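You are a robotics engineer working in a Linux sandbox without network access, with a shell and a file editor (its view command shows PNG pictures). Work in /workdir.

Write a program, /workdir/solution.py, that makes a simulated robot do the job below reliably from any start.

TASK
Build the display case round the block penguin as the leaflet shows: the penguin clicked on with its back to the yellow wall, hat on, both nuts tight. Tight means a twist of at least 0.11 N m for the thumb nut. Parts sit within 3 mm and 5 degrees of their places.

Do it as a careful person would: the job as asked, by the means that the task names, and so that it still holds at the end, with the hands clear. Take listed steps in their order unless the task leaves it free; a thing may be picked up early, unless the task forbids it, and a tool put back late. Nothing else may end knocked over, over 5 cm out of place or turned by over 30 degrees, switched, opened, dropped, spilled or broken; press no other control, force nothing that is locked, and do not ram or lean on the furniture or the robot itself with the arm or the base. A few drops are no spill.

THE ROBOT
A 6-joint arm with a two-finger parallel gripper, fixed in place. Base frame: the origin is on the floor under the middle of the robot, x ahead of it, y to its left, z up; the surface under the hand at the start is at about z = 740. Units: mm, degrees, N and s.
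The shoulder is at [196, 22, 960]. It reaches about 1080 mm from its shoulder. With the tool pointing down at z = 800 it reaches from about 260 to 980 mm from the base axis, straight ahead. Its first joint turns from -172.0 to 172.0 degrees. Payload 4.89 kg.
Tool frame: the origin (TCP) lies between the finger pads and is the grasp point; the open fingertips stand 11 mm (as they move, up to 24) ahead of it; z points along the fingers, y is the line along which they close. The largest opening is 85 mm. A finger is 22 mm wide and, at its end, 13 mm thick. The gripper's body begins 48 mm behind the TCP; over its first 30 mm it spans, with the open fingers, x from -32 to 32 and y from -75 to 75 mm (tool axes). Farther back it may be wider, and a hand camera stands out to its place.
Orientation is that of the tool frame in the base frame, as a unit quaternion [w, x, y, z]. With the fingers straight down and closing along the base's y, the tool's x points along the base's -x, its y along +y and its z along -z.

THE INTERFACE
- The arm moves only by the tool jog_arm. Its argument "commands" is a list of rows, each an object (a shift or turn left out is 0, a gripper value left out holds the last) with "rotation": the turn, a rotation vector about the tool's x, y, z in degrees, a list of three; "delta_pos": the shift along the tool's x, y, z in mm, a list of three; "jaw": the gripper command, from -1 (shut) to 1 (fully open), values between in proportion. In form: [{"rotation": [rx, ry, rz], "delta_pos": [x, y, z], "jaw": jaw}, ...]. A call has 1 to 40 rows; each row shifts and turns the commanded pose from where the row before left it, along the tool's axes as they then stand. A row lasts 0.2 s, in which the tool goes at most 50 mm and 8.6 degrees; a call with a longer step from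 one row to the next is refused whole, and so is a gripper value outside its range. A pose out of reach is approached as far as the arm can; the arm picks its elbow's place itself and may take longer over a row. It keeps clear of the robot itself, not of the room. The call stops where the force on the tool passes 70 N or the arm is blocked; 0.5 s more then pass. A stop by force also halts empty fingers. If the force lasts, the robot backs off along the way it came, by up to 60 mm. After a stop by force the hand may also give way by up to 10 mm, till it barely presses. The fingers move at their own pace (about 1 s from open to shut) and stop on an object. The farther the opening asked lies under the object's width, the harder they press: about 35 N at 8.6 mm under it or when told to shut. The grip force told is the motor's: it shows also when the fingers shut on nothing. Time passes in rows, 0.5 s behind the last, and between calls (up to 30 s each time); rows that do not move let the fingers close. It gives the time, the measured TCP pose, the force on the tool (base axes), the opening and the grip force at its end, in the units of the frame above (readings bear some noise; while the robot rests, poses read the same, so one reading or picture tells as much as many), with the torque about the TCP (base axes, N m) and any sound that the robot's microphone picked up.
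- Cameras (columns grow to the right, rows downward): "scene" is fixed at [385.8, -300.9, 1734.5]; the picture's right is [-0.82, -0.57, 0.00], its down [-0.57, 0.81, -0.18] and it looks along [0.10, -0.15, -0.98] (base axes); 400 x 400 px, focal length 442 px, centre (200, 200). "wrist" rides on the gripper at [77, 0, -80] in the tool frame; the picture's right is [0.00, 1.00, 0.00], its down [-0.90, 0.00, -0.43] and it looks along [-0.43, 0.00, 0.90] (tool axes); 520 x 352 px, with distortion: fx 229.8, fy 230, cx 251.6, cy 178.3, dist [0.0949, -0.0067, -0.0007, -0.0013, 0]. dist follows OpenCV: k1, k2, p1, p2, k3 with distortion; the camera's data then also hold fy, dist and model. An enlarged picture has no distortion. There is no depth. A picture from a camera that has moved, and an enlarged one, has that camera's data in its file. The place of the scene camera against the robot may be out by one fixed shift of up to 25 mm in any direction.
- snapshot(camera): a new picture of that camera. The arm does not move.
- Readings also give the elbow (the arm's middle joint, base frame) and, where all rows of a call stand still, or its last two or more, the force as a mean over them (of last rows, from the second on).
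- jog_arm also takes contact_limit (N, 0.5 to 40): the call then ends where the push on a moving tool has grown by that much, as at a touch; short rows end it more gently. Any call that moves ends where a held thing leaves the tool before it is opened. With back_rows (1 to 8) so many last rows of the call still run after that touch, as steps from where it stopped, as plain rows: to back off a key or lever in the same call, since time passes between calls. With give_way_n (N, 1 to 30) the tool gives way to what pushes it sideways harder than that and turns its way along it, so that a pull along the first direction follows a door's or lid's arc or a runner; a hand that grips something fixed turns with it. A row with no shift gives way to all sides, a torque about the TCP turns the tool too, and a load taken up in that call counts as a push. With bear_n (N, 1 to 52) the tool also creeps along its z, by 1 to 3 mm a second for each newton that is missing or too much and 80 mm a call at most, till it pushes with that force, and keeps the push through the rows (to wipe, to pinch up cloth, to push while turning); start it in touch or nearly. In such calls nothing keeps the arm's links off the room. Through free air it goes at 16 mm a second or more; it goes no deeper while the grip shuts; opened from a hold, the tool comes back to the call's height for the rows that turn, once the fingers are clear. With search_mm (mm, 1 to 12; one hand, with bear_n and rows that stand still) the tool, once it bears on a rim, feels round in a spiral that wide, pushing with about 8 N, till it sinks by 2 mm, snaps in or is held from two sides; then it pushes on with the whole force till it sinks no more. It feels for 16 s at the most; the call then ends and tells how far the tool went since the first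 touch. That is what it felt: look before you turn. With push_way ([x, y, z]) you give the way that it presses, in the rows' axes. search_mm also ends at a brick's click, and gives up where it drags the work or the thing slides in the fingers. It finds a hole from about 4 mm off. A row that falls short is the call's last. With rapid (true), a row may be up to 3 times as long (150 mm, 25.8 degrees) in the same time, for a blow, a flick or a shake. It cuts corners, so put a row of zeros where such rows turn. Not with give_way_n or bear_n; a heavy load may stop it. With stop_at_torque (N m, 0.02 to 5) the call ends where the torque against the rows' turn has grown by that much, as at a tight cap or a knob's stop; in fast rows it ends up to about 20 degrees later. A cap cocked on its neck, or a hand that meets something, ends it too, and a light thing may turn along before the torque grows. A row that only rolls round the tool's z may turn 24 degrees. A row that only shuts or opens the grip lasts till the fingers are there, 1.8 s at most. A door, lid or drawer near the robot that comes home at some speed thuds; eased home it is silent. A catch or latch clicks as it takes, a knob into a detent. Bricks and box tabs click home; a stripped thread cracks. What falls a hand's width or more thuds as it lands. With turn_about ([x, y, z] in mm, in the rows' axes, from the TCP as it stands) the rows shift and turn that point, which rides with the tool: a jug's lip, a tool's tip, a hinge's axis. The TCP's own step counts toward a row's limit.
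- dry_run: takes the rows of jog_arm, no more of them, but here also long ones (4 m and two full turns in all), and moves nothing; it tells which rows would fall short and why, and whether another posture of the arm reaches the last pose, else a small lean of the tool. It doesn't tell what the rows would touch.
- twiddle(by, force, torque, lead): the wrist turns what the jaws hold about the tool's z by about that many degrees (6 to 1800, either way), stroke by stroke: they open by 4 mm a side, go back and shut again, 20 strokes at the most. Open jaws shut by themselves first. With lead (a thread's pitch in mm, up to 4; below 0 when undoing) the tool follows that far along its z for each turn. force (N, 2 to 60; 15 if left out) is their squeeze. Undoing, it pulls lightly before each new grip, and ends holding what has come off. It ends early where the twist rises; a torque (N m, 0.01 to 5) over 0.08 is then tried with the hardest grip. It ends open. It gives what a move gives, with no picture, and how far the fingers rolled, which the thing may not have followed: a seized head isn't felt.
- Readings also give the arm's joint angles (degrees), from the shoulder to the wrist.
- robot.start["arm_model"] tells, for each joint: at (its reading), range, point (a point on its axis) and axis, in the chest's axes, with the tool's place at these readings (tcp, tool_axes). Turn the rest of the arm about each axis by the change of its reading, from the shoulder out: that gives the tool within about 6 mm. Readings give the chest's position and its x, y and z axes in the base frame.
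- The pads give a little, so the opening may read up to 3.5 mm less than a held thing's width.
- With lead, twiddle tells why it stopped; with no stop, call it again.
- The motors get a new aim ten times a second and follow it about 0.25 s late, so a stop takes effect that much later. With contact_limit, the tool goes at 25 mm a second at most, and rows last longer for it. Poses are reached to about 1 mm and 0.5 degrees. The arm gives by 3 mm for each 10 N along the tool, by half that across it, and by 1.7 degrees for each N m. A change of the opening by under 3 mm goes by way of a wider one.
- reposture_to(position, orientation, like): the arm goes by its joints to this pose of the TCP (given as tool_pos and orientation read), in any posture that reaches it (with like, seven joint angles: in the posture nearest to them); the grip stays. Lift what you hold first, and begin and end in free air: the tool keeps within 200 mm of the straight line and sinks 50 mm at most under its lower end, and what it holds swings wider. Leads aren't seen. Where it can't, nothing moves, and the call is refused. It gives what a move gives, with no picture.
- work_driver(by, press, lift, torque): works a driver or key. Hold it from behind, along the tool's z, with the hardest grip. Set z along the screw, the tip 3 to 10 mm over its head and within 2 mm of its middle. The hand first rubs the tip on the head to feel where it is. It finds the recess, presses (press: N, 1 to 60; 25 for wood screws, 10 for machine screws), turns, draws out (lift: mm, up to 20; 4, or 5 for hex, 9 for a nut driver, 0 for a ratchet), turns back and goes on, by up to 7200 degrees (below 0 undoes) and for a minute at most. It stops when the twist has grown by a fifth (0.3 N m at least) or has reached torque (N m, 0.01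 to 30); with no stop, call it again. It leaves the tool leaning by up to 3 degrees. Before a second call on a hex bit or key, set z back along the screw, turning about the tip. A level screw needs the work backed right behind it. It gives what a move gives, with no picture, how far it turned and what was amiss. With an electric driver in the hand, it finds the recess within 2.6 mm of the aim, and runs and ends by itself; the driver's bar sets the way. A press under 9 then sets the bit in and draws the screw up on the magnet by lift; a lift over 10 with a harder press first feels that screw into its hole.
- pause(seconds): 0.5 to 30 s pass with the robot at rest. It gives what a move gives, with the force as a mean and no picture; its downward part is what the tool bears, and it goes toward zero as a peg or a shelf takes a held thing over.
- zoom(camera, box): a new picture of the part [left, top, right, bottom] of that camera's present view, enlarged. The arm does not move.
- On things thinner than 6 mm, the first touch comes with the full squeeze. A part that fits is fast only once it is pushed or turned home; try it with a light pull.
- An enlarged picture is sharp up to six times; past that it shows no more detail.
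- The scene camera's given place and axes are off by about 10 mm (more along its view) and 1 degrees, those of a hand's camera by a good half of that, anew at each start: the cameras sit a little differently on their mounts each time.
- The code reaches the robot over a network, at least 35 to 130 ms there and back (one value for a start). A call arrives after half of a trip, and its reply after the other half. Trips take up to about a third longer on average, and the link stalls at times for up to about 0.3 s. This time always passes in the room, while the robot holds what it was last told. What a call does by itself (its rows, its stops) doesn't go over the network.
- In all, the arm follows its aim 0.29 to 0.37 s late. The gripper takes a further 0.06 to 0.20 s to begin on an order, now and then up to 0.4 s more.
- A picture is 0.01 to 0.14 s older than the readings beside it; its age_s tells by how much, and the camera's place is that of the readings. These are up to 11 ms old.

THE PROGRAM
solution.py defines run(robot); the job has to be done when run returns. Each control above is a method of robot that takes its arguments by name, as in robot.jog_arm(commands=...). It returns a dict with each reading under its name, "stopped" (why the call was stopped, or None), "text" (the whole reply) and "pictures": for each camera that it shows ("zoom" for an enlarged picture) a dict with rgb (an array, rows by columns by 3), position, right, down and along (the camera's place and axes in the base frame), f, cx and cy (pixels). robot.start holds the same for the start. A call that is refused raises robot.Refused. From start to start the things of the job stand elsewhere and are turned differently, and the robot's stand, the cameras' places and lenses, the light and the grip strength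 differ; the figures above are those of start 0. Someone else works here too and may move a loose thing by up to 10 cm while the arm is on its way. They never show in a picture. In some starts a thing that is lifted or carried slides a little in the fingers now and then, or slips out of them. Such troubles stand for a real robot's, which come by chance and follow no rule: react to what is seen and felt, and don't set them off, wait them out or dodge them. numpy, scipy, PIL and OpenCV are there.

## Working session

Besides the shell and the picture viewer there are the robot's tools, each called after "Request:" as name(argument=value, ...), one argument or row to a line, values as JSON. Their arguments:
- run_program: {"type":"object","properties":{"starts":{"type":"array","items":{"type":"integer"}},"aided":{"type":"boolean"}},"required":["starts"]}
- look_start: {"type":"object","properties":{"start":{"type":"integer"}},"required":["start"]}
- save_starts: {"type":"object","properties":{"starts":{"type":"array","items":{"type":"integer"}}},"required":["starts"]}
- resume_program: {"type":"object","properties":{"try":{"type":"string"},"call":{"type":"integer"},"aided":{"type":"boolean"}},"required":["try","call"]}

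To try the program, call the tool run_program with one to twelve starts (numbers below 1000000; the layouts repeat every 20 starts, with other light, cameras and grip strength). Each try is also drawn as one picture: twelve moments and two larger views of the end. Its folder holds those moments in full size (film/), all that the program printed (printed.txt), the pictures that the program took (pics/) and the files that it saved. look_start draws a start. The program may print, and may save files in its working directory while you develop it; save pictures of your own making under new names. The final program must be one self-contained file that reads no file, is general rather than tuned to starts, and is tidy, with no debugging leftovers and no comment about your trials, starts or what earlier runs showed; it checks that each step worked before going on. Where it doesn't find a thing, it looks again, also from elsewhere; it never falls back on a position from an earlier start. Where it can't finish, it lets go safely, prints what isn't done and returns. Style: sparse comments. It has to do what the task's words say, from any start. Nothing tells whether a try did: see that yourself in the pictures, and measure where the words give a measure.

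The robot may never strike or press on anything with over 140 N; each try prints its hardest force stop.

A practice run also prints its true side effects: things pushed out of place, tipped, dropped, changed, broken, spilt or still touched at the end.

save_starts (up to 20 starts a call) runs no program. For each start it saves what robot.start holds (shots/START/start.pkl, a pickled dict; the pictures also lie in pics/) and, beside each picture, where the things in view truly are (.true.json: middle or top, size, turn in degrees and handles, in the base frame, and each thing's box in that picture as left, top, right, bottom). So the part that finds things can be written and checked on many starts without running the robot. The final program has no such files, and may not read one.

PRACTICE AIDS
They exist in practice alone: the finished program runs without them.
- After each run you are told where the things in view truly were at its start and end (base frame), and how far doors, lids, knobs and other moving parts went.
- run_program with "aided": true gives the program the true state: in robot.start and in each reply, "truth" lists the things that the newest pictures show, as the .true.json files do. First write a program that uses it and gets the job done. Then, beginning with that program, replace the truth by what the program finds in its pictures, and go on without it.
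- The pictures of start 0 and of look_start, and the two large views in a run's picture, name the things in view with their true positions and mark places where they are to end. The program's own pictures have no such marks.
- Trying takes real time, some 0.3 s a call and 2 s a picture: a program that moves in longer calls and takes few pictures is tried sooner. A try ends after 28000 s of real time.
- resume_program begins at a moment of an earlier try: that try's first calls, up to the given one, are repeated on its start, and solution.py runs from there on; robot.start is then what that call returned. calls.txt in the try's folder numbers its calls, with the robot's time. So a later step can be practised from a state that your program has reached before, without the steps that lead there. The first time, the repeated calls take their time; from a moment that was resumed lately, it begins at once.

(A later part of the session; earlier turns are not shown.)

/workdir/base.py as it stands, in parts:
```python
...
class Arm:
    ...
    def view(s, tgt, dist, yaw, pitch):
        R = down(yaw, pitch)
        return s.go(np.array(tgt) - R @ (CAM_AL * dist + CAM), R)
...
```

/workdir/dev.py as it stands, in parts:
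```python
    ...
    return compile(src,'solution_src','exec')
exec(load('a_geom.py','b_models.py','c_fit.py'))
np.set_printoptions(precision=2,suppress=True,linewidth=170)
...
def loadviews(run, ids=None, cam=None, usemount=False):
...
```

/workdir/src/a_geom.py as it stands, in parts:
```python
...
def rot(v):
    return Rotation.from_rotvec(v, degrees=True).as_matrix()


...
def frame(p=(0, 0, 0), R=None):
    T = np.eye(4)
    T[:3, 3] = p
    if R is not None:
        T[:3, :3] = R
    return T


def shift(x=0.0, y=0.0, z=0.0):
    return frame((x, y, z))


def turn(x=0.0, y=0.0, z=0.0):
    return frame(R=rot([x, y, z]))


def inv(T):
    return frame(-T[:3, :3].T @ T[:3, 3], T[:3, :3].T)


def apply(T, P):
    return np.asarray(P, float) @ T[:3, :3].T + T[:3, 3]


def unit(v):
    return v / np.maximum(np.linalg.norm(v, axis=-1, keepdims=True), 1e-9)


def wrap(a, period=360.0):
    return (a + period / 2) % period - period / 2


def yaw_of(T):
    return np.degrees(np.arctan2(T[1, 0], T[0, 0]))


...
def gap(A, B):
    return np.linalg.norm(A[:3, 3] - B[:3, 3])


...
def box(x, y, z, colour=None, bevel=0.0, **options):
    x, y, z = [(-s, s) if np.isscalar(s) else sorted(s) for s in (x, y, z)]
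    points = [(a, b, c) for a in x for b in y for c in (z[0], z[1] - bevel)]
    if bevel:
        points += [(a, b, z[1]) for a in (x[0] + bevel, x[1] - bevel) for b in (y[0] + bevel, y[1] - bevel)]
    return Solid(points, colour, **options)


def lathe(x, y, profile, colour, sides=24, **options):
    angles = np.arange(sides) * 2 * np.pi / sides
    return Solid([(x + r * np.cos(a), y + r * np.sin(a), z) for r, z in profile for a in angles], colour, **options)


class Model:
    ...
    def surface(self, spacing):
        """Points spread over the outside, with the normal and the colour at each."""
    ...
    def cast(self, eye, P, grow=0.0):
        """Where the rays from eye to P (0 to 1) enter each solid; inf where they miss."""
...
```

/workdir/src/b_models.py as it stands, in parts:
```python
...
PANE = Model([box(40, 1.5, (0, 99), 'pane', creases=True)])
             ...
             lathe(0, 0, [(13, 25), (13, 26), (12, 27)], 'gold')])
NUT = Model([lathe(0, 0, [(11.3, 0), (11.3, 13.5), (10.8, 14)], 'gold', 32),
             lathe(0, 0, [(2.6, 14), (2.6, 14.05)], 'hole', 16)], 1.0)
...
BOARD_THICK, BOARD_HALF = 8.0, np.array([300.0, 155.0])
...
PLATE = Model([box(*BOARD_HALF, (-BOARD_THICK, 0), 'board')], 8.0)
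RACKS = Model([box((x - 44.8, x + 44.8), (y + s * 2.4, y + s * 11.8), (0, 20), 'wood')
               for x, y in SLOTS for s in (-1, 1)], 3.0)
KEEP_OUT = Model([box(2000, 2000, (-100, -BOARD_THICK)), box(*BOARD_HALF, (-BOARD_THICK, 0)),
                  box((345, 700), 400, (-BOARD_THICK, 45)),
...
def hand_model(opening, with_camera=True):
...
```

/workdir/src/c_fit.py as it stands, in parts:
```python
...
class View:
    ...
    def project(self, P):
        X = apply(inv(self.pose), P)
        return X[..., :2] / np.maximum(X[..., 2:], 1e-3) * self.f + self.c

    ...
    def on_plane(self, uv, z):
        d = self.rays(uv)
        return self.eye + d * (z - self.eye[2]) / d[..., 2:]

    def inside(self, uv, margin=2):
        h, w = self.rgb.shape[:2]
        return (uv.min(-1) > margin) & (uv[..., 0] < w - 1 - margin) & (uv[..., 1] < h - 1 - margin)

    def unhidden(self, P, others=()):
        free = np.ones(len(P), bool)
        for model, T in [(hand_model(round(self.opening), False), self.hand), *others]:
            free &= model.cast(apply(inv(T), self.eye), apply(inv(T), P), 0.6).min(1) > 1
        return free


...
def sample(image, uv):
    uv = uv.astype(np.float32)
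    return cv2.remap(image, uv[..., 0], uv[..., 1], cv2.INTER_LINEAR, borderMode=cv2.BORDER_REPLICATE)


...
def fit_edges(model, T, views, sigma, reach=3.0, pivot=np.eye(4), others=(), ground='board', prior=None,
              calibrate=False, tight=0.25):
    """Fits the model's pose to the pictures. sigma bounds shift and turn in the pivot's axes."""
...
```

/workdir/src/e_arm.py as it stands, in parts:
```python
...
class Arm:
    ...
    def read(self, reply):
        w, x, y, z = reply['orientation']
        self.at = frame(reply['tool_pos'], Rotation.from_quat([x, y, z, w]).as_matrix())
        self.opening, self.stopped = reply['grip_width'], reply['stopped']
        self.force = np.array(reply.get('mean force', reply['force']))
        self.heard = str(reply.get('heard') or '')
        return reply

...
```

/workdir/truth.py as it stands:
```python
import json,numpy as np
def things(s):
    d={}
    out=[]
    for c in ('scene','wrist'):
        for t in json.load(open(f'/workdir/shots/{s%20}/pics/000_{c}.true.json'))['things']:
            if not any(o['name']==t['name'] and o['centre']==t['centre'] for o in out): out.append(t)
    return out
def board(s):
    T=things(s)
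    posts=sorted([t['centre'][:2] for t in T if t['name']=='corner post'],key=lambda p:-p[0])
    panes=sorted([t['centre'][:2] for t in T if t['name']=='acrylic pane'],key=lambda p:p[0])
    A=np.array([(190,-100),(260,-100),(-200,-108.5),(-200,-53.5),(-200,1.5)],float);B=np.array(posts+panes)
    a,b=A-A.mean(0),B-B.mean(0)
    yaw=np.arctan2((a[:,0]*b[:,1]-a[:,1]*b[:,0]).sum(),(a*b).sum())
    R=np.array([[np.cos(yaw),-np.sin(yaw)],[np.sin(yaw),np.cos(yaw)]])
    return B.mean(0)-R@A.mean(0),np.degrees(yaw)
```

View /workdir/v/m1.png

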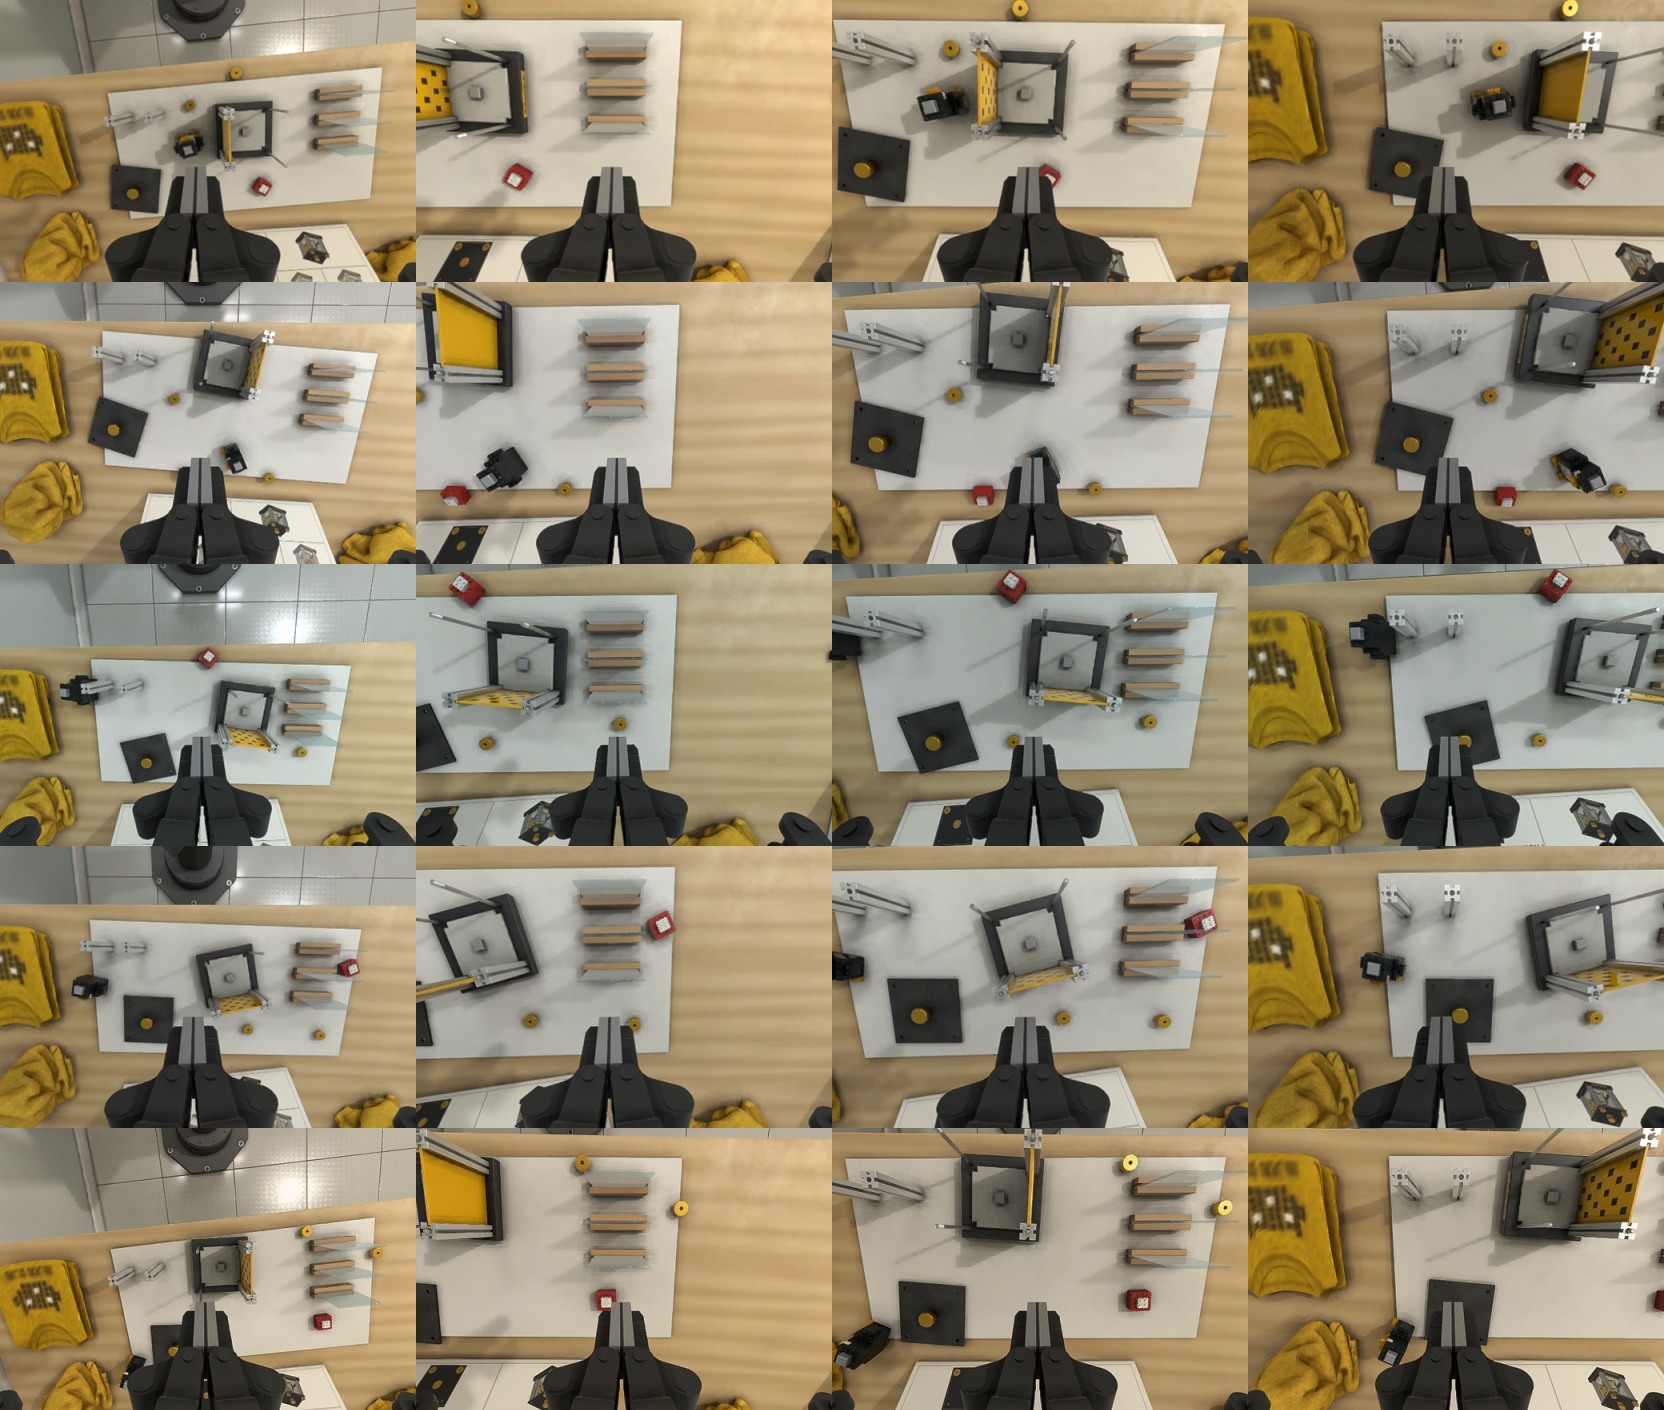

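```bash
cd /workdir; cat >> dev.py <<'E'
import truth as TR
NAMES={'case plinth':'PLINTH','case lid':'LID','block penguin':'PENGUIN','red bobble hat':'HAT','thumb nut':'NUT','corner post':'POST','acrylic pane':'PANE'}
def trueposes(s):
    out=[]
    for t in TR.things(s):
        if t['name'] in NAMES:
            n=NAMES[t['name']];T=shift(*t['centre'][:2],t['foot_top_z'][0])@turn(z=t['yaw'])
            if n=='PENGUIN':T=T@shift(y=4)
            out.append((n,T,t['tilt']))
    b,y=TR.board(s)
    return out,shift(*b,748)@turn(z=y)
E
cat > e5.py <<'E'
exec(open('dev.py').read())
import collections
D=collections.defaultdict(list)
for s in range(20,30):
    vs=loadviews(f'015_start{s}');tp,B=trueposes(s)
    items=[(globals()[n],T) for n,T,t in tp]+[(RACKS,B)]
    v=vs[2];px=v.rgb[::4,::4].reshape(-1,3)
    P=apply(B,np.random.default_rng(0).uniform([-280,-140,0],[280,140,0],(500,3)));uv=v.project(P);ok=v.inside(uv)&v.unhidden(P,items)
    c=sample(v.smooth,uv[ok][None])[0];W=np.median(c,0);print(s,'white',W,np.percentile(c.mean(1),[2,10,50,90,98]))
    for v in vs[1:]:
        for n,T,t in tp+[('RACKS',B,0),('PLATE',B,0)]:
            if t>3: continue
            m=globals()[n];P,N,C=m.surface(3.0 if n!='PLATE' else 12.);P=apply(T,P);N=N@T[:3,:3].T
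            uv=v.project(P);ok=v.inside(uv)&((unit(v.eye-P)*N).sum(1)>.3)&v.unhidden(P+1.0*N,[i for i in items if i[0] is not PANE or n=='PLATE'])
            if not ok.any(): continue
            col=sample(v.smooth,uv[ok][None])[0]/W*W.mean()
            for k,cc in zip(C[ok],col): D[n+'.'+k].append(cc)
        P=apply(B,np.random.default_rng(0).uniform([-420,-150,-8],[-320,150,-8],(300,3)));uv=v.project(P);ok=v.inside(uv)&v.unhidden(P,items)
        if ok.any(): D['table']+=list(sample(v.smooth,uv[ok][None])[0]/W*W.mean())
np.set_printoptions(precision=2)
for k in sorted(D):
    c=np.array(D[k]);V=c.max(1);q=[10,30,50,70,90]
    print('%-14s'%k,len(c),'V',np.percentile(V,q).round(),'(R-B)/V',np.percentile((c[:,0]-c[:,2])/V,q),'(R-G)/V',np.percentile((c[:,0]-c[:,1])/V,q))
E
export OMP_NUM_THREADS=1; python e5.py
```

```text
20 white [192.5  183.9  167.04] [ 85.9  126.18 181.28 197.57 207.86]
21 white [183.3  181.55 175.43] [ 94.48 139.53 180.27 197.43 202.06]
22 white [160.52 164.4  160.56] [ 62.21 124.09 161.73 182.47 188.03]
23 white [177.92 181.47 172.03] [ 52.68 120.02 177.12 198.98 206.58]
24 white [225.59 200.8  174.99] [112.76 150.73 200.41 216.66 229.41]
25 white [175.99 171.82 158.98] [ 95.94 128.42 168.86 186.41 191.88]
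26 white [160.22 167.55 164.12] [ 89.95 123.81 164.08 180.91 188.16]
27 white [174.01 173.16 165.31] [ 42.9  123.6  170.92 187.89 194.34]
28 white [197.35 187.02 171.7 ] [ 99.98 145.68 185.15 199.81 206.56]
29 white [181.21 172.34 155.3 ] [ 91.42 133.5  169.66 184.33 188.23]
HAT.red        2226 V [ 65.  91. 111. 131. 168.] (R-B)/V [0.03 0.2  0.49 0.62 0.68] (R-G)/V [0.02 0.16 0.46 0.59 0.66]
HAT.white      755 V [ 92. 119. 146. 171. 195.] (R-B)/V [0.   0.02 0.12 0.35 0.63] (R-G)/V [-0.    0.01  0.1   0.31  0.6 ]
LID.dark       26942 V [38. 43. 46. 49. 84.] (R-B)/V [-0.04 -0.02 -0.01  0.01  0.14] (R-G)/V [-0.03 -0.02 -0.01  0.    0.05]
LID.gold       1099 V [ 38.  63. 110. 117. 135.] (R-B)/V [0.02 0.53 0.69 0.75 0.77] (R-G)/V [-0.    0.16  0.2   0.21  0.22]
NUT.gold       3378 V [ 96. 119. 134. 150. 181.] (R-B)/V [0.01 0.22 0.54 0.7  0.75] (R-G)/V [0.   0.07 0.17 0.2  0.22]
NUT.hole       98 V [112. 131. 143. 158. 219.] (R-B)/V [0.33 0.67 0.73 0.74 0.76] (R-G)/V [0.03 0.19 0.21 0.21 0.23]
PANE.pane      2432 V [106. 136. 153. 171. 197.] (R-B)/V [-0.06 -0.01  0.02  0.19  0.32] (R-G)/V [-0.05 -0.01  0.01  0.08  0.15]
PENGUIN.dark   6336 V [ 17.  27.  34.  48. 111.] (R-B)/V [-0.12 -0.04 -0.    0.03  0.29] (R-G)/V [-0.12 -0.05 -0.02  0.    0.11]
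PENGUIN.gold   517 V [ 35.  78. 100. 126. 151.] (R-B)/V [0.02 0.23 0.47 0.72 0.88] (R-G)/V [-0.    0.09  0.18  0.25  0.28]
PENGUIN.peg    651 V [ 28.  68. 102. 124. 143.] (R-B)/V [-0.07 -0.06 -0.05 -0.04  0.08] (R-G)/V [-0.06 -0.03 -0.03 -0.02  0.02]
PENGUIN.white  253 V [ 48.  90. 102. 146. 161.] (R-B)/V [0.05 0.06 0.13 0.2  0.65] (R-G)/V [0.02 0.02 0.05 0.08 0.24]
PLATE.board    21656 V [128. 163. 176. 186. 200.] (R-B)/V [-0.01 -0.    0.    0.01  0.03] (R-G)/V [-0.01 -0.   -0.    0.    0.01]
PLINTH.dark    18779 V [ 34.  45.  56.  80. 137.] (R-B)/V [-0.05 -0.02 -0.    0.02  0.13] (R-G)/V [-0.03 -0.01 -0.    0.01  0.05]
PLINTH.floor   32231 V [ 75. 105. 122. 142. 158.] (R-B)/V [-0.    0.01  0.02  0.03  0.05] (R-G)/V [-0.01 -0.01 -0.    0.    0.01]
PLINTH.gold    9242 V [ 64. 107. 132. 172. 194.] (R-B)/V [0.25 0.71 0.8  0.86 0.89] (R-G)/V [0.08 0.22 0.24 0.25 0.26]
PLINTH.metal   9619 V [ 55.  93. 117. 142. 173.] (R-B)/V [-0.03  0.    0.02  0.06  0.36] (R-G)/V [-0.02 -0.    0.    0.02  0.14]
PLINTH.peg     854 V [ 65.  84. 103. 122. 141.] (R-B)/V [-0.04 -0.02  0.01  0.02  0.04] (R-G)/V [-0.02 -0.01 -0.01 -0.    0.01]
POST.metal     3838 V [ 88. 121. 141. 156. 176.] (R-B)/V [-0.04 -0.01  0.    0.01  0.04] (R-G)/V [-0.02 -0.01 -0.    0.    0.01]
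RACKS.wood     12591 V [ 82. 127. 141. 153. 167.] (R-B)/V [0.01 0.06 0.2  0.31 0.36] (R-G)/V [-0.    0.02  0.09  0.15  0.17]
table          4716 V [170. 178. 185. 193. 205.] (R-B)/V [0.27 0.29 0.31 0.32 0.34] (R-G)/V [0.11 0.12 0.12 0.13 0.13]
```

```bash
cd /workdir; cat > src/d_find.py <<'E'


# ---------------------------------------------------------------- finding things by colour

SHADES = dict(dark=0, gold=1, hole=1, red=2, wood=3, table=3, board=4, floor=4, white=4, peg=4, metal=5, pane=6)


def ramp(x, zero, one):
    return np.clip((x - zero) / (one - zero), 0, 1)


def guess_white(view):
    pixels = view.smooth[::4, ::4].reshape(-1, 3)
    pixels = pixels[pixels.sum(1) > np.median(pixels.sum(1))]
    tint = np.ptp(pixels, axis=1) / pixels.max(1)
    return np.median(pixels[tint < np.percentile(tint, 40)], axis=0)


def silhouette(view, points, grow=0):
    mask = np.zeros(view.rgb.shape[:2], np.uint8)
    points = points[apply(inv(view.pose), points)[:, 2] > 5]
    if len(points) > 2:
        hull = cv2.convexHull(np.rint(np.clip(view.project(points), -4000, 4000)).astype(np.int32))
        cv2.fillConvexPoly(mask, hull, 1)
        if grow:
            cv2.polylines(mask, [hull], True, 1, 2 * grow + 1)
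    return mask > 0


class Shades:
    """How much each pixel looks like each material, leaving out what known things account for."""

    def __init__(self, view, white, known=(), held=()):
        self.view = view
        c = view.smooth / white
        level = c.max(2) + 0.03
        warm, red = (c[..., 0] - c[..., 2]) / level, (c[..., 0] - c[..., 1]) / level
        plain, lit = ramp(np.abs(warm), 0.2, 0.1), ramp(level, 0.42, 0.6)
        around = ndimage.grey_closing(level, 41)
        self.maps = np.array([
            (1 - lit) * ramp(warm, 0.5, 0.3),
            ramp(warm, 0.36, 0.5) * ramp(red, 0.45, 0.33) * ramp(level, 0.12, 0.25),
            ramp(red, 0.25, 0.42),
            ramp(warm, 0.1, 0.2) * ramp(warm, 0.6, 0.45) * ramp(level, 0.3, 0.5),
            plain * lit,
            plain * ramp(level, 0.25, 0.4) * ramp(level / around, 0.96, 0.86),
            lit * np.maximum(ramp(warm, -0.01, -0.045), ramp(np.abs(warm - 0.15), 0.1, 0.05))], np.float32)
        for model, T in known:
            grow = int(3 * view.f / gap(T, view.pose)) + 1
            for s in model.solids:
                if s.colour in SHADES:
                    self.maps[SHADES[s.colour], silhouette(view, apply(T, s.points), grow)] = 0
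        self.open = np.pad(np.ones(np.array(level.shape) - 2, np.float32), 1)
        for model, T in [(hand_model(round(view.opening), False), view.hand), *held]:
            for s in model.solids:
                self.open[silhouette(view, apply(T, s.points), 3)] = 0

    def pixels(self, X):
        h, w = self.open.shape
        scale = self.view.f / np.maximum(X[..., 2], 1)
        u, v = (np.clip(X[..., k] * scale + self.view.c[k] + 0.5, 0, n - 1).astype(int) for k, n in enumerate((w, h)))
        return v * w + u


@functools.cache
def appearance(model):
    """Surface points with their material, and what each counts for when seen from each of many ways."""
    spacing = np.sqrt(len(model.surface(model.radius / 8)[0]) / 400) * model.radius / 8
    points, normals, colours = model.surface(spacing)
    _, which, counts = np.unique(colours, return_inverse=True, return_counts=True)
    z, angle = np.linspace(-0.995, 0.995, 160), np.arange(160) * 2.39996
    ways = np.c_[np.sqrt(1 - z ** 2) * np.cos(angle), np.sqrt(1 - z ** 2) * np.sin(angle), z]
    weights = [np.maximum(normals @ w, 0) * (model.cast(model.centre + 9 * model.radius * w,
                                                        points + 0.1 * normals).min(1) > 1) for w in ways]
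    shade = np.array([SHADES[c] for c in colours])
    return points, shade, ways, (np.array(weights) / np.sqrt(counts[which])).astype(np.float32)


def likeness(model, poses, shades):
    """For each pose, how well the colours agree with the model and end round it (0 to 1)."""
    if len(poses) > 3000:
        return np.concatenate([likeness(model, poses[i:i + 3000], shades) for i in range(0, len(poses), 3000)])
    points, shade, ways, weights = appearance(model)
    angles = np.arange(16) * np.pi / 8
    ring = 1.25 * model.radius * np.c_[np.cos(angles), np.sin(angles), 0 * angles]
    main = np.bincount(shade).argmax()
    agree, seen, whole, spill = np.zeros((4, len(poses)))
    for s in shades:
        M = (inv(s.view.pose) @ poses).astype(np.float32)
        centre = M[:, :3, :3] @ model.centre + M[:, :3, 3]
        w = weights[(np.einsum('nij,ni->nj', M[:, :3, :3], -centre) @ ways.T).argmax(1)]
        at = s.pixels(points.astype(np.float32) @ M[:, :3, :3].transpose(0, 2, 1) + M[:, None, :3, 3])
        whole += w.sum(1) / len(shades)
        w = w * s.open.ravel()[at]
        agree += (w * s.maps.ravel()[at + shade * s.open.size]).sum(1)
        seen += w.sum(1)
        at = s.pixels(centre[:, None] + ring)
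        spill += w.sum(1) * (s.open.ravel()[at] * s.maps[main].ravel()[at]).mean(1) * (main != SHADES['board'])
    return (agree - 0.7 * spill) / np.maximum(seen, 0.7 * whole)


def polish(model, T, shades, sigma, rounds=6):
    """The best pose near T by a shrinking random search; sigma is in the base's axes."""
    rng = np.random.default_rng(0)
    pool, sigma = T[None], np.array(sigma, float)
    for _ in range(rounds):
        tries = pool[rng.integers(len(pool), size=200)]
        steps = rng.normal(size=(200, 6)) * sigma
        centres = tries[:, :3, :3] @ model.centre + tries[:, :3, 3] + steps[:, :3]
        tries[:, :3, :3] = rot(steps[:, 3:]) @ tries[:, :3, :3]
        tries[:, :3, 3] = centres - tries[:, :3, :3] @ model.centre
        pool = np.vstack([pool, tries])
        score = likeness(model, pool, shades)
        pool, sigma = pool[np.argsort(-score)[:8]], sigma * 0.65
    return score.max(), pool[0]


def search(model, attitudes, spots, shades, count):
    """The best few separate poses, with the model's middle over one of the spots (on their ground)."""
    shade = appearance(model)[1]
    main, poses = np.bincount(shade).argmax(), []
    for R in attitudes:
        middles = spots + [0, 0, ((model.centre - model.corners) @ R[2]).max()]
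        promise = np.zeros(len(spots))
        for s in shades:
            size = int(model.radius * s.view.f / np.linalg.norm(spots.mean(0) - s.view.eye)) + 1
            blurred = cv2.blur(s.maps[main] * s.open, (size, size))
            promise += blurred.ravel()[s.pixels(apply(inv(s.view.pose), middles))]
        middles = middles[np.argsort(-promise)[:min(int((promise > 0.1).sum()), 30000 // len(attitudes))]]
        poses.append(np.tile(frame(R=R), (len(middles), 1, 1)))
        poses[-1][:, :3, 3] = middles - R @ model.centre
    poses, found = np.vstack(poses), []
    score = likeness(model, poses, shades) if len(poses) else []
    while len(found) < 2 * count + 1 and len(poses):
        T = poses[score.argmax()]
        step = model.radius / 10
        found.append(polish(model, T, shades, [step, step, 1, 0, 0, 8]))
        apart = np.linalg.norm((poses - found[-1][1]) @ [*model.centre, 1], axis=1) > 1.2 * model.radius
        apart[score.argmax()] = False
        poses, score = poses[apart], score[apart]
    return sorted(found, key=lambda f: -f[0])[:count]
E
python - <<'E'
s=open('/workdir/src/b_models.py').read()
s=s.replace("""KEEP_OUT = Model(""","""BOARD = Model(PLATE.solids + RACKS.solids, 6.0)
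BOARD_ON_TABLE = Model([box(*BOARD_HALF + 25, (-8.2, -8.1), 'table')] + BOARD.solids, 1e3)
KEEP_OUT = Model(""")
s=s.replace("""NUT = Model([lathe(0, 0, [(11.3, 0), (11.3, 13.5), (10.8, 14)], 'gold', 32),""","""NUT = Model([lathe(0, 0, [(11.3, 3), (11.3, 13.5), (10.8, 14)], 'gold', 32),
             lathe(0, 0, [(7, 0), (7, 3)], 'gold', 12, edges=False),""")
open('/workdir/src/b_models.py','w').write(s)
s=open('/workdir/dev.py').read()
s=s.replace("'c_fit.py'))","'c_fit.py','d_find.py'))")
open('/workdir/dev.py','w').write(s)
E
cat > e6.py <<'E'
exec(open('dev.py').read())
import time
def yaws(period,step=15): return [rot([0,0,a]) for a in np.arange(0,period,step)]
def gridpts(xs,ys): return np.array([(x,y,0.) for x in xs for y in ys])
for s in range(20,30):
    t0=time.time()
    vs=loadviews(f'015_start{s}');tp,B0=trueposes(s)
    W=guess_white(vs[0]);sh=[Shades(vs[0],W)]
    C=vs[0].on_plane(vs[0].c,740)
    sc,B=search(BOARD_ON_TABLE,yaws(360,10),C+gridpts(*[np.arange(-240,241,20)]*2),sh,1)[0]
    D=inv(B0)@B;print(s,'board %.2f'%sc,D[:3,3],'%.1f'%yaw_of(D),W,'%.1fs'%(time.time()-t0))
    f=fit_edges(BOARD,B,vs,[10,10,5,0,0,2],20,ground='wood');B=f.T;D=inv(B0)@B;print('    fit %.2f %d'%(f.share,f.count),D[:3,3],'%.1f'%yaw_of(D))
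    P=apply(B,gridpts(np.arange(-280,281,20),np.arange(-140,141,20)));W=np.median(sample(vs[0].smooth,vs[0].project(P)[None])[0],0)
    known=[]
    for n,per,cnt in (('PLINTH',360,1),('LID',90,1),('PENGUIN',360,1),('HAT',90,1),('NUT',1,2)):
        t0=time.time();m=globals()[n];st=m.radius/4.5
        G=gridpts(np.arange(-350,341,st),np.arange(-200,191,st));G[(np.abs(G[:,:2])>BOARD_HALF).any(1),2]=-8
        sh=[Shades(v,W,known) for v in vs[1:]]
        r=search(m,yaws(per),apply(B,G),sh,cnt+1);o=''
        for sc,T in r[:cnt]:
            T0,tl=min([(T0,tl) for k,T0,tl in tp if k==n],key=lambda x:gap(x[0],T));D=inv(T0)@T
            o+=' %.2f %s %.0f t%d;'%(sc,D[:3,3].round(),wrap(yaw_of(D),per),tl);known.append((m,T))
        print('   ',n,o,'next %.2f'%(r[cnt][0] if len(r)>cnt else 0),'%.1fs'%(time.time()-t0))
E
python e6.py
```

```text
20 board 0.82 [-161.12  -13.05   -0.98] 1.1 [185.6  178.39 161.12] 0.8s
    fit 0.26 199 [-142.43   -6.4     4.72] -0.0
    PLINTH  0.40 [7. 4. 6.] -0 t0; next 0.39 1.2s
    LID  0.36 [-36.  10.  -4.] -8 t0; next 0.30 0.8s
    PENGUIN  0.47 [-588.  121.   -5.] 54 t0; next 0.47 2.0s
    HAT  0.57 [-6.  2.  7.] 6 t0; next 0.18 0.8s
    NUT  0.83 [-7. -4.  6.] -0 t0; 0.82 [7. 2. 8.] -0 t0; next 0.67 1.3s
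21 board 0.78 [-188.02   55.67   -0.04] 17.8 [195.41 193.75 187.5 ] 0.9s
    fit 0.05 37 [-191.09   43.45    0.45] 18.7
    PLINTH  0.80 [-112.  490.   -7.] -60 t0; next 0.67 1.3s
    LID  0.38 [ 204. -187.  -10.] 11 t0; next 0.30 0.9s
    PENGUIN  0.64 [ 3.  3. -1.] -3 t0; next 0.55 2.7s
    HAT  0.80 [-7. -3. -0.] 30 t22; next 0.56 0.8s
    NUT  0.87 [4. 2. 1.] -0 t0; 0.81 [ 1. -2. -3.] 0 t0; next 0.62 1.5s
22 board 0.81 [-24.41  -3.12  -1.1 ] -179.6 [160.03 164.08 160.8 ] 0.8s
    fit 0.19 148 [-21.84  -6.34  -9.78] -179.9
    PLINTH  0.81 [-2. -1. -9.] 8 t0; next 0.76 1.3s
    LID  0.97 [  1.  -1. -11.] 3 t0; next 0.42 0.9s
    PENGUIN  0.82 [ 3.  1. -6.] -3 t0; next 0.51 2.0s
    HAT  0.79 [-0.  4. -7.] 12 t0; next 0.57 0.9s
    NUT  0.91 [ -4.  -5. -10.] -0 t0; 0.87 [-0.  3. -5.] 0 t0; next 0.66 1.2s
23 board 0.83 [-167.57    4.53   -0.5 ] -5.2 [169.06 172.48 163.54] 1.0s
    fit 0.16 137 [-164.83   -2.61  -11.21] 0.1
    PLINTH  0.45 [  7.  -6. -11.] 1 t0; next 0.42 1.3s
    LID  0.30 [-55. -83. -18.] 34 t0; next 0.28 1.0s
    PENGUIN  0.47 [ 201. -595.  -19.] 163 t0; next 0.46 1.7s
    HAT  0.58 [ -8.   1. -10.] 3 t0; next 0.18 0.7s
    NUT  0.85 [  8.  -1. -10.] 0 t0; 0.67 [-4.  8. -9.] 0 t0; next 0.30 1.1s
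24 board 0.78 [173.19 -36.05  -2.15] -68.0 [209.02 186.17 162.1 ] 0.9s
    fit 0.05 31 [186.48 -32.9   -0.72] -69.5
    PLINTH  0.48 [315. -97.  -0.] -71 t0; next 0.38 1.4s
    LID  0.64 [ 2. -4. -4.] 2 t0; next 0.24 1.1s
    PENGUIN  0.50 [5. 5. 0.] -8 t0; next 0.42 1.7s
    HAT  next 0.00 0.3s
    NUT  0.79 [-5.  4. -5.] 0 t0; 0.61 [ 459. -202.   -7.] -0 t0; next 0.56 1.2s
25 board 0.81 [-171.42   14.91   -1.47] -7.3 [179.06 175.94 162.52] 0.7s
    fit 0.08 56 [-180.53    8.81   -3.79] -4.2
    PLINTH  0.52 [108.  37. -12.] -42 t0; next 0.42 1.2s
    LID  0.44 [  82. -138.  -12.] -10 t0; next 0.28 0.9s
    PENGUIN  0.55 [ 634. -159.  -13.] -115 t0; next 0.47 2.1s
    HAT  0.46 [ 7.  7. -0.] -2 t0; next 0.17 0.8s
    NUT  0.79 [ 9. -5. -2.] -0 t0; 0.61 [ 3. -5. -8.] 0 t0; next 0.49 1.4s
26 board 0.77 [ 191.54 -234.33    0.21] -154.4 [181.49 189.09 185.14] 0.9s
    fit 0.09 55 [ 183.29 -241.41   -0.08] -153.3
    PLINTH  0.77 [267.  64.  -7.] -157 t0; next 0.73 1.1s
    LID  0.31 [-126.  212.   -1.] 28 t0; next 0.27 0.8s
    PENGUIN  0.45 [-25. 301.  -4.] 6 t17; next 0.34 1.0s
    HAT  0.71 [ 0. -5.  3.] 3 t16; next 0.42 0.9s
    NUT  0.67 [ 128. -507.   -7.] 0 t0; 0.64 [ 212. -305.   -9.] -0 t0; next 0.60 1.3s
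27 board 0.76 [-172.63   40.05    0.49] -67.7 [174.07 173.6  166.59] 0.9s
    fit 0.01 4 [-176.98   38.29    0.69] -68.0
    PLINTH  0.39 [-183.   37.    0.] -6 t0; next 0.33 0.7s
    LID  0.22 [-160. -122.   -2.] 16 t0; next 0.12 0.7s
    PENGUIN  0.36 [ 398. -115.   -9.] -121 t0; next 0.19 1.1s
    HAT  0.52 [  1. -22.  -1.] -27 t0; next 0.45 0.6s
    NUT  0.79 [ 1. -8. -0.] -0 t0; 0.76 [-10.  -2.   5.] -0 t0; next 0.49 1.1s
28 board 0.79 [-172.69   -8.51   -0.09] 6.0 [202.57 192.14 176.6 ] 0.8s
    fit 0.21 183 [-148.47   -3.87    7.06] 0.1
    PLINTH  0.67 [ 60. 430.   6.] -84 t0; next 0.59 1.4s
    LID  0.38 [291.  64.   9.] 10 t0; next 0.29 1.0s
    PENGUIN  0.42 [  -9. -730.    5.] 151 t0; next 0.41 2.6s
    HAT  0.71 [-1.  5.  7.] 2 t0; next 0.43 0.8s
    NUT  0.84 [-4. -1.  8.] -0 t0; 0.84 [ 5. -2.  8.] 0 t0; next 0.35 1.7s
29 board 0.87 [-12.21  12.34  -1.46] 4.2 [187.76 179.48 162.27] 0.8s
    fit 0.74 732 [-3.55  2.98 -0.2 ] -0.0
    PLINTH  0.72 [112.   3.  -1.] -90 t0; next 0.71 1.6s
    LID  0.88 [ 2.  2. -1.] 2 t0; next 0.40 1.0s
    PENGUIN  0.85 [ 6.  2. -5.] 0 t0; next 0.49 3.3s
    HAT  0.83 [-5.  5. -1.] 3 t0; next 0.53 1.0s
    NUT  0.78 [-5.  8. -6.] -0 t0; 0.74 [-4.  3.  0.] 0 t0; next 0.53 1.4s
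```

```bash
cd /workdir; python - <<'E'
s=open('/workdir/src/d_find.py').read()
s=s.replace("""metal=5, pane=6)
""","""metal=5, pane=6)
TELLING = np.array([1, 1, 1, 1, 0.3, 0.3, 1])
""")
s=s.replace("""    _, which, counts = np.unique(colours, return_inverse=True, return_counts=True)
""","")
s=s.replace("""    shade = np.array([SHADES[c] for c in colours])
    return points, shade, ways, (np.array(weights) / np.sqrt(counts[which])).astype(np.float32)
""","""    shade, weights = np.array([SHADES[c] for c in colours]), np.array(weights, np.float32)
    which = np.unique(colours, return_inverse=True)[1]
    weights *= TELLING[shade] / np.sqrt(np.bincount(which, weights.mean(0))[which] + 0.1)
    return points, shade, np.bincount(shade, weights.sum(0)).argmax(), ways, weights
""")
s=s.replace("points, shade, ways, weights = appearance(model)","points, shade, main, ways, weights = appearance(model)").replace("    main = np.bincount(shade).argmax()\n","")
s=s.replace("""    shade = appearance(model)[1]
    main, poses = np.bincount(shade).argmax(), []
""","""    main, poses = appearance(model)[2], []
""")
s=s.replace(" * (main != SHADES['board'])"," * (main != SHADES['wood'])")
s=s.replace("2 * count + 1","count + 5").replace("> 1.2 * model.radius","> min(model.radius, 45)")
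s=s.replace("(promise > 0.1)","(promise > 0.05)")
open('/workdir/src/d_find.py','w').write(s)
s=open('/workdir/src/b_models.py').read()
s=s.replace("""BOARD_ON_TABLE = Model([box(*BOARD_HALF + 25, (-8.2, -8.1), 'table')] + BOARD.solids, 1e3)""",
"""BOARD_ON_TABLE = Model([box(*BOARD_HALF + 30, (-8.2, -8.1), 'table')] + BOARD.solids, 1e3)""")
open('/workdir/src/b_models.py','w').write(s)
E
sed -i "s/print(s,'board %.2f'%sc,/print(s,'board %.2f'%sc,likeness(BOARD_ON_TABLE,B0[None],sh),/" e6.py; python e6.py
```

```text
20 board 0.88 [0.73] [-104.99  -10.03    0.42] -1.6 [185.6  178.39 161.12] 1.5s
    fit 0.20 178 [-110.6    -6.45    5.06] -0.1
    PLINTH  0.67 [4. 3. 8.] -1 t0; next 0.52 2.2s
    LID  0.84 [-3. -2. -2.] 5 t0; next 0.84 1.4s
    PENGUIN  0.56 [-1. -4.  7.] 169 t0; next 0.34 2.8s
    HAT  0.73 [-7.  2.  7.] 3 t0; next 0.23 1.0s
    NUT  0.84 [7. 2. 8.] 0 t0; 0.84 [-7. -4.  6.] -0 t0; next 0.71 1.4s
21 board 0.84 [0.79] [-127.06   -8.61    2.7 ] 1.7 [195.41 193.75 187.5 ] 1.6s
    fit 0.19 165 [-147.25   -2.44    1.99] 0.2
    PLINTH  0.67 [2. 2. 1.] 0 t0; next 0.58 2.1s
    LID  0.31 [  12. -280.   -1.] -43 t0; next 0.28 1.5s
    PENGUIN  0.28 [-347.  -28.   -7.] -94 t0; next 0.27 3.7s
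    HAT  0.90 [-6. -3.  0.] 26 t22; next 0.77 1.1s
    NUT  0.88 [2. 2. 3.] -0 t0; 0.86 [ 1. -0. -1.] 0 t0; next 0.80 1.4s
22 board 0.84 [0.69] [-230.49  -32.93   -1.14] -115.3 [160.03 164.08 160.8 ] 1.4s
    fit 0.05 26 [-225.17  -31.93   -1.95] -115.3
    PLINTH  0.58 [-106.  -13.   -4.] 16 t0; next 0.56 1.6s
    LID  0.37 [-214.  -87.   -4.] -38 t0; next 0.36 1.4s
    PENGUIN  0.33 [374. -38. -11.] 137 t0; next 0.31 2.5s
    HAT  0.78 [ 0.  5. -6.] -0 t0; next 0.41 0.8s
    NUT  0.85 [-1. -6. -5.] -0 t0; 0.77 [ 4. -8. -2.] -0 t0; next 0.36 1.5s
23 board 0.90 [0.73] [-111.71   -6.42    0.05] -0.7 [169.06 172.48 163.54] 1.3s
    fit 0.21 204 [-103.59   -2.3   -11.54] 0.1
    PLINTH  0.87 [  6.  -6. -12.] -1 t0; next 0.65 1.9s
    LID  0.92 [ -3.  -8. -17.] -6 t0; next 0.63 1.3s
    PENGUIN  0.76 [  2.  -8. -13.] -2 t0; next 0.67 2.4s
    HAT  0.81 [ -9.   1. -12.] -0 t0; next 0.40 1.1s
    NUT  0.88 [  9.   0. -11.] -0 t0; 0.71 [-4.  8. -8.] -0 t0; next 0.71 1.2s
24 board 0.83 [0.75] [-171.43   -4.26    1.  ] 2.2 [209.02 186.17 162.1 ] 1.2s
    fit 0.20 183 [-148.71    3.19   -1.63] 0.1
    PLINTH  0.60 [-251.  352.   -9.] -44 t0; next 0.60 1.6s
    LID  0.90 [  2.  -5. -10.] 0 t0; next 0.90 1.2s
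    PENGUIN  0.66 [ 3.  6. -0.] -9 t0; next 0.37 2.4s
    HAT  0.62 [-5.  6. -1.] 5 t0; next 0.29 0.8s
    NUT  0.81 [ 6.  2. -2.] -0 t0; 0.80 [14.  1. -9.] 0 t0; next 0.77 1.7s
25 board 0.87 [0.73] [-111.29   -3.45   -0.15] -2.0 [179.06 175.94 162.52] 1.1s
    fit 0.19 169 [-112.62   -0.79    3.12] -0.2
    PLINTH  0.56 [ 4. -3.  1.] -0 t0; next 0.55 1.6s
    LID  0.96 [ 2. -1. -4.] 0 t0; next 0.87 0.9s
    PENGUIN  0.77 [1. 1. 4.] -0 t0; next 0.60 2.9s
    HAT  0.64 [2. 4. 4.] -1 t0; next 0.28 1.0s
    NUT  0.81 [ 6. -2.  3.] 0 t0; 0.76 [ 6. -8.  0.] 0 t0; next 0.74 1.2s
26 board 0.87 [0.75] [-98.3   -5.35   0.38] 0.9 [181.49 189.09 185.14] 1.0s
    fit 0.24 242 [-82.82   2.15 -10.94] 0.3
    PLINTH  0.63 [  2.   3. -11.] 1 t0; next 0.51 1.7s
    LID  0.95 [ -3.  -5. -14.] 1 t0; next 0.93 1.0s
    PENGUIN  0.30 [  8. 489.  -4.] 162 t17; next 0.28 2.1s
    HAT  0.76 [-3. -4. -7.] -3 t16; next 0.32 1.0s
    NUT  0.88 [  3.  -2. -10.] 0 t0; 0.81 [  5.   3. -12.] -0 t0; next 0.79 1.1s
27 board 0.86 [0.69] [-108.48  -15.08   -1.72] 3.3 [174.07 173.6  166.59] 1.2s
    fit 0.17 165 [-107.72   -5.84   -0.49] 0.9
    PLINTH  0.50 [13. -3.  2.] 2 t0; next 0.43 1.5s
    LID  0.93 [12.  3. -1.] 1 t0; next 0.92 1.0s
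    PENGUIN  0.27 [428. 196.  -3.] 135 t0; next 0.26 1.7s
    HAT  0.63 [7. 6. 1.] 6 t0; next 0.36 0.9s
    NUT  0.82 [ 2. -9.  0.] 0 t0; 0.77 [-9. -2.  3.] 0 t0; next 0.67 1.3s
28 board 0.83 [0.75] [-168.75  -10.38    2.45] 0.9 [202.57 192.14 176.6 ] 1.1s
    fit 0.21 184 [-148.09   -3.78    7.37] 0.0
    PLINTH  0.69 [-3.  5.  7.] 1 t0; next 0.68 1.9s
    LID  0.16 [ 216. -244.    1.] 11 t0; next 0.11 1.3s
    PENGUIN  0.25 [  48. -473.    5.] 22 t0; next 0.24 3.1s
    HAT  0.73 [-1.  5.  8.] 1 t0; next 0.34 0.8s
    NUT  0.85 [-3. -4.  7.] -0 t0; 0.83 [ 3. -3. 10.] -0 t0; next 0.72 1.0s
29 board 0.87 [0.75] [-107.54    0.74    1.31] -1.2 [187.76 179.48 162.27] 1.1s
    fit 0.18 151 [-114.97    2.94   -0.18] -0.0
    PLINTH  0.63 [ 3.  1. -1.] 1 t0; next 0.53 1.8s
    LID  0.90 [ 2.  5. -2.] 1 t0; next 0.82 1.3s
    PENGUIN  0.29 [-47. 199.  -7.] 131 t0; next 0.23 2.8s
    HAT  0.73 [-4.  5.  1.] 1 t0; next 0.26 1.3s
    NUT  0.66 [-3.  6. -2.] -0 t0; 0.64 [-3.  4.  1.] 0 t0; next 0.46 1.2s
```

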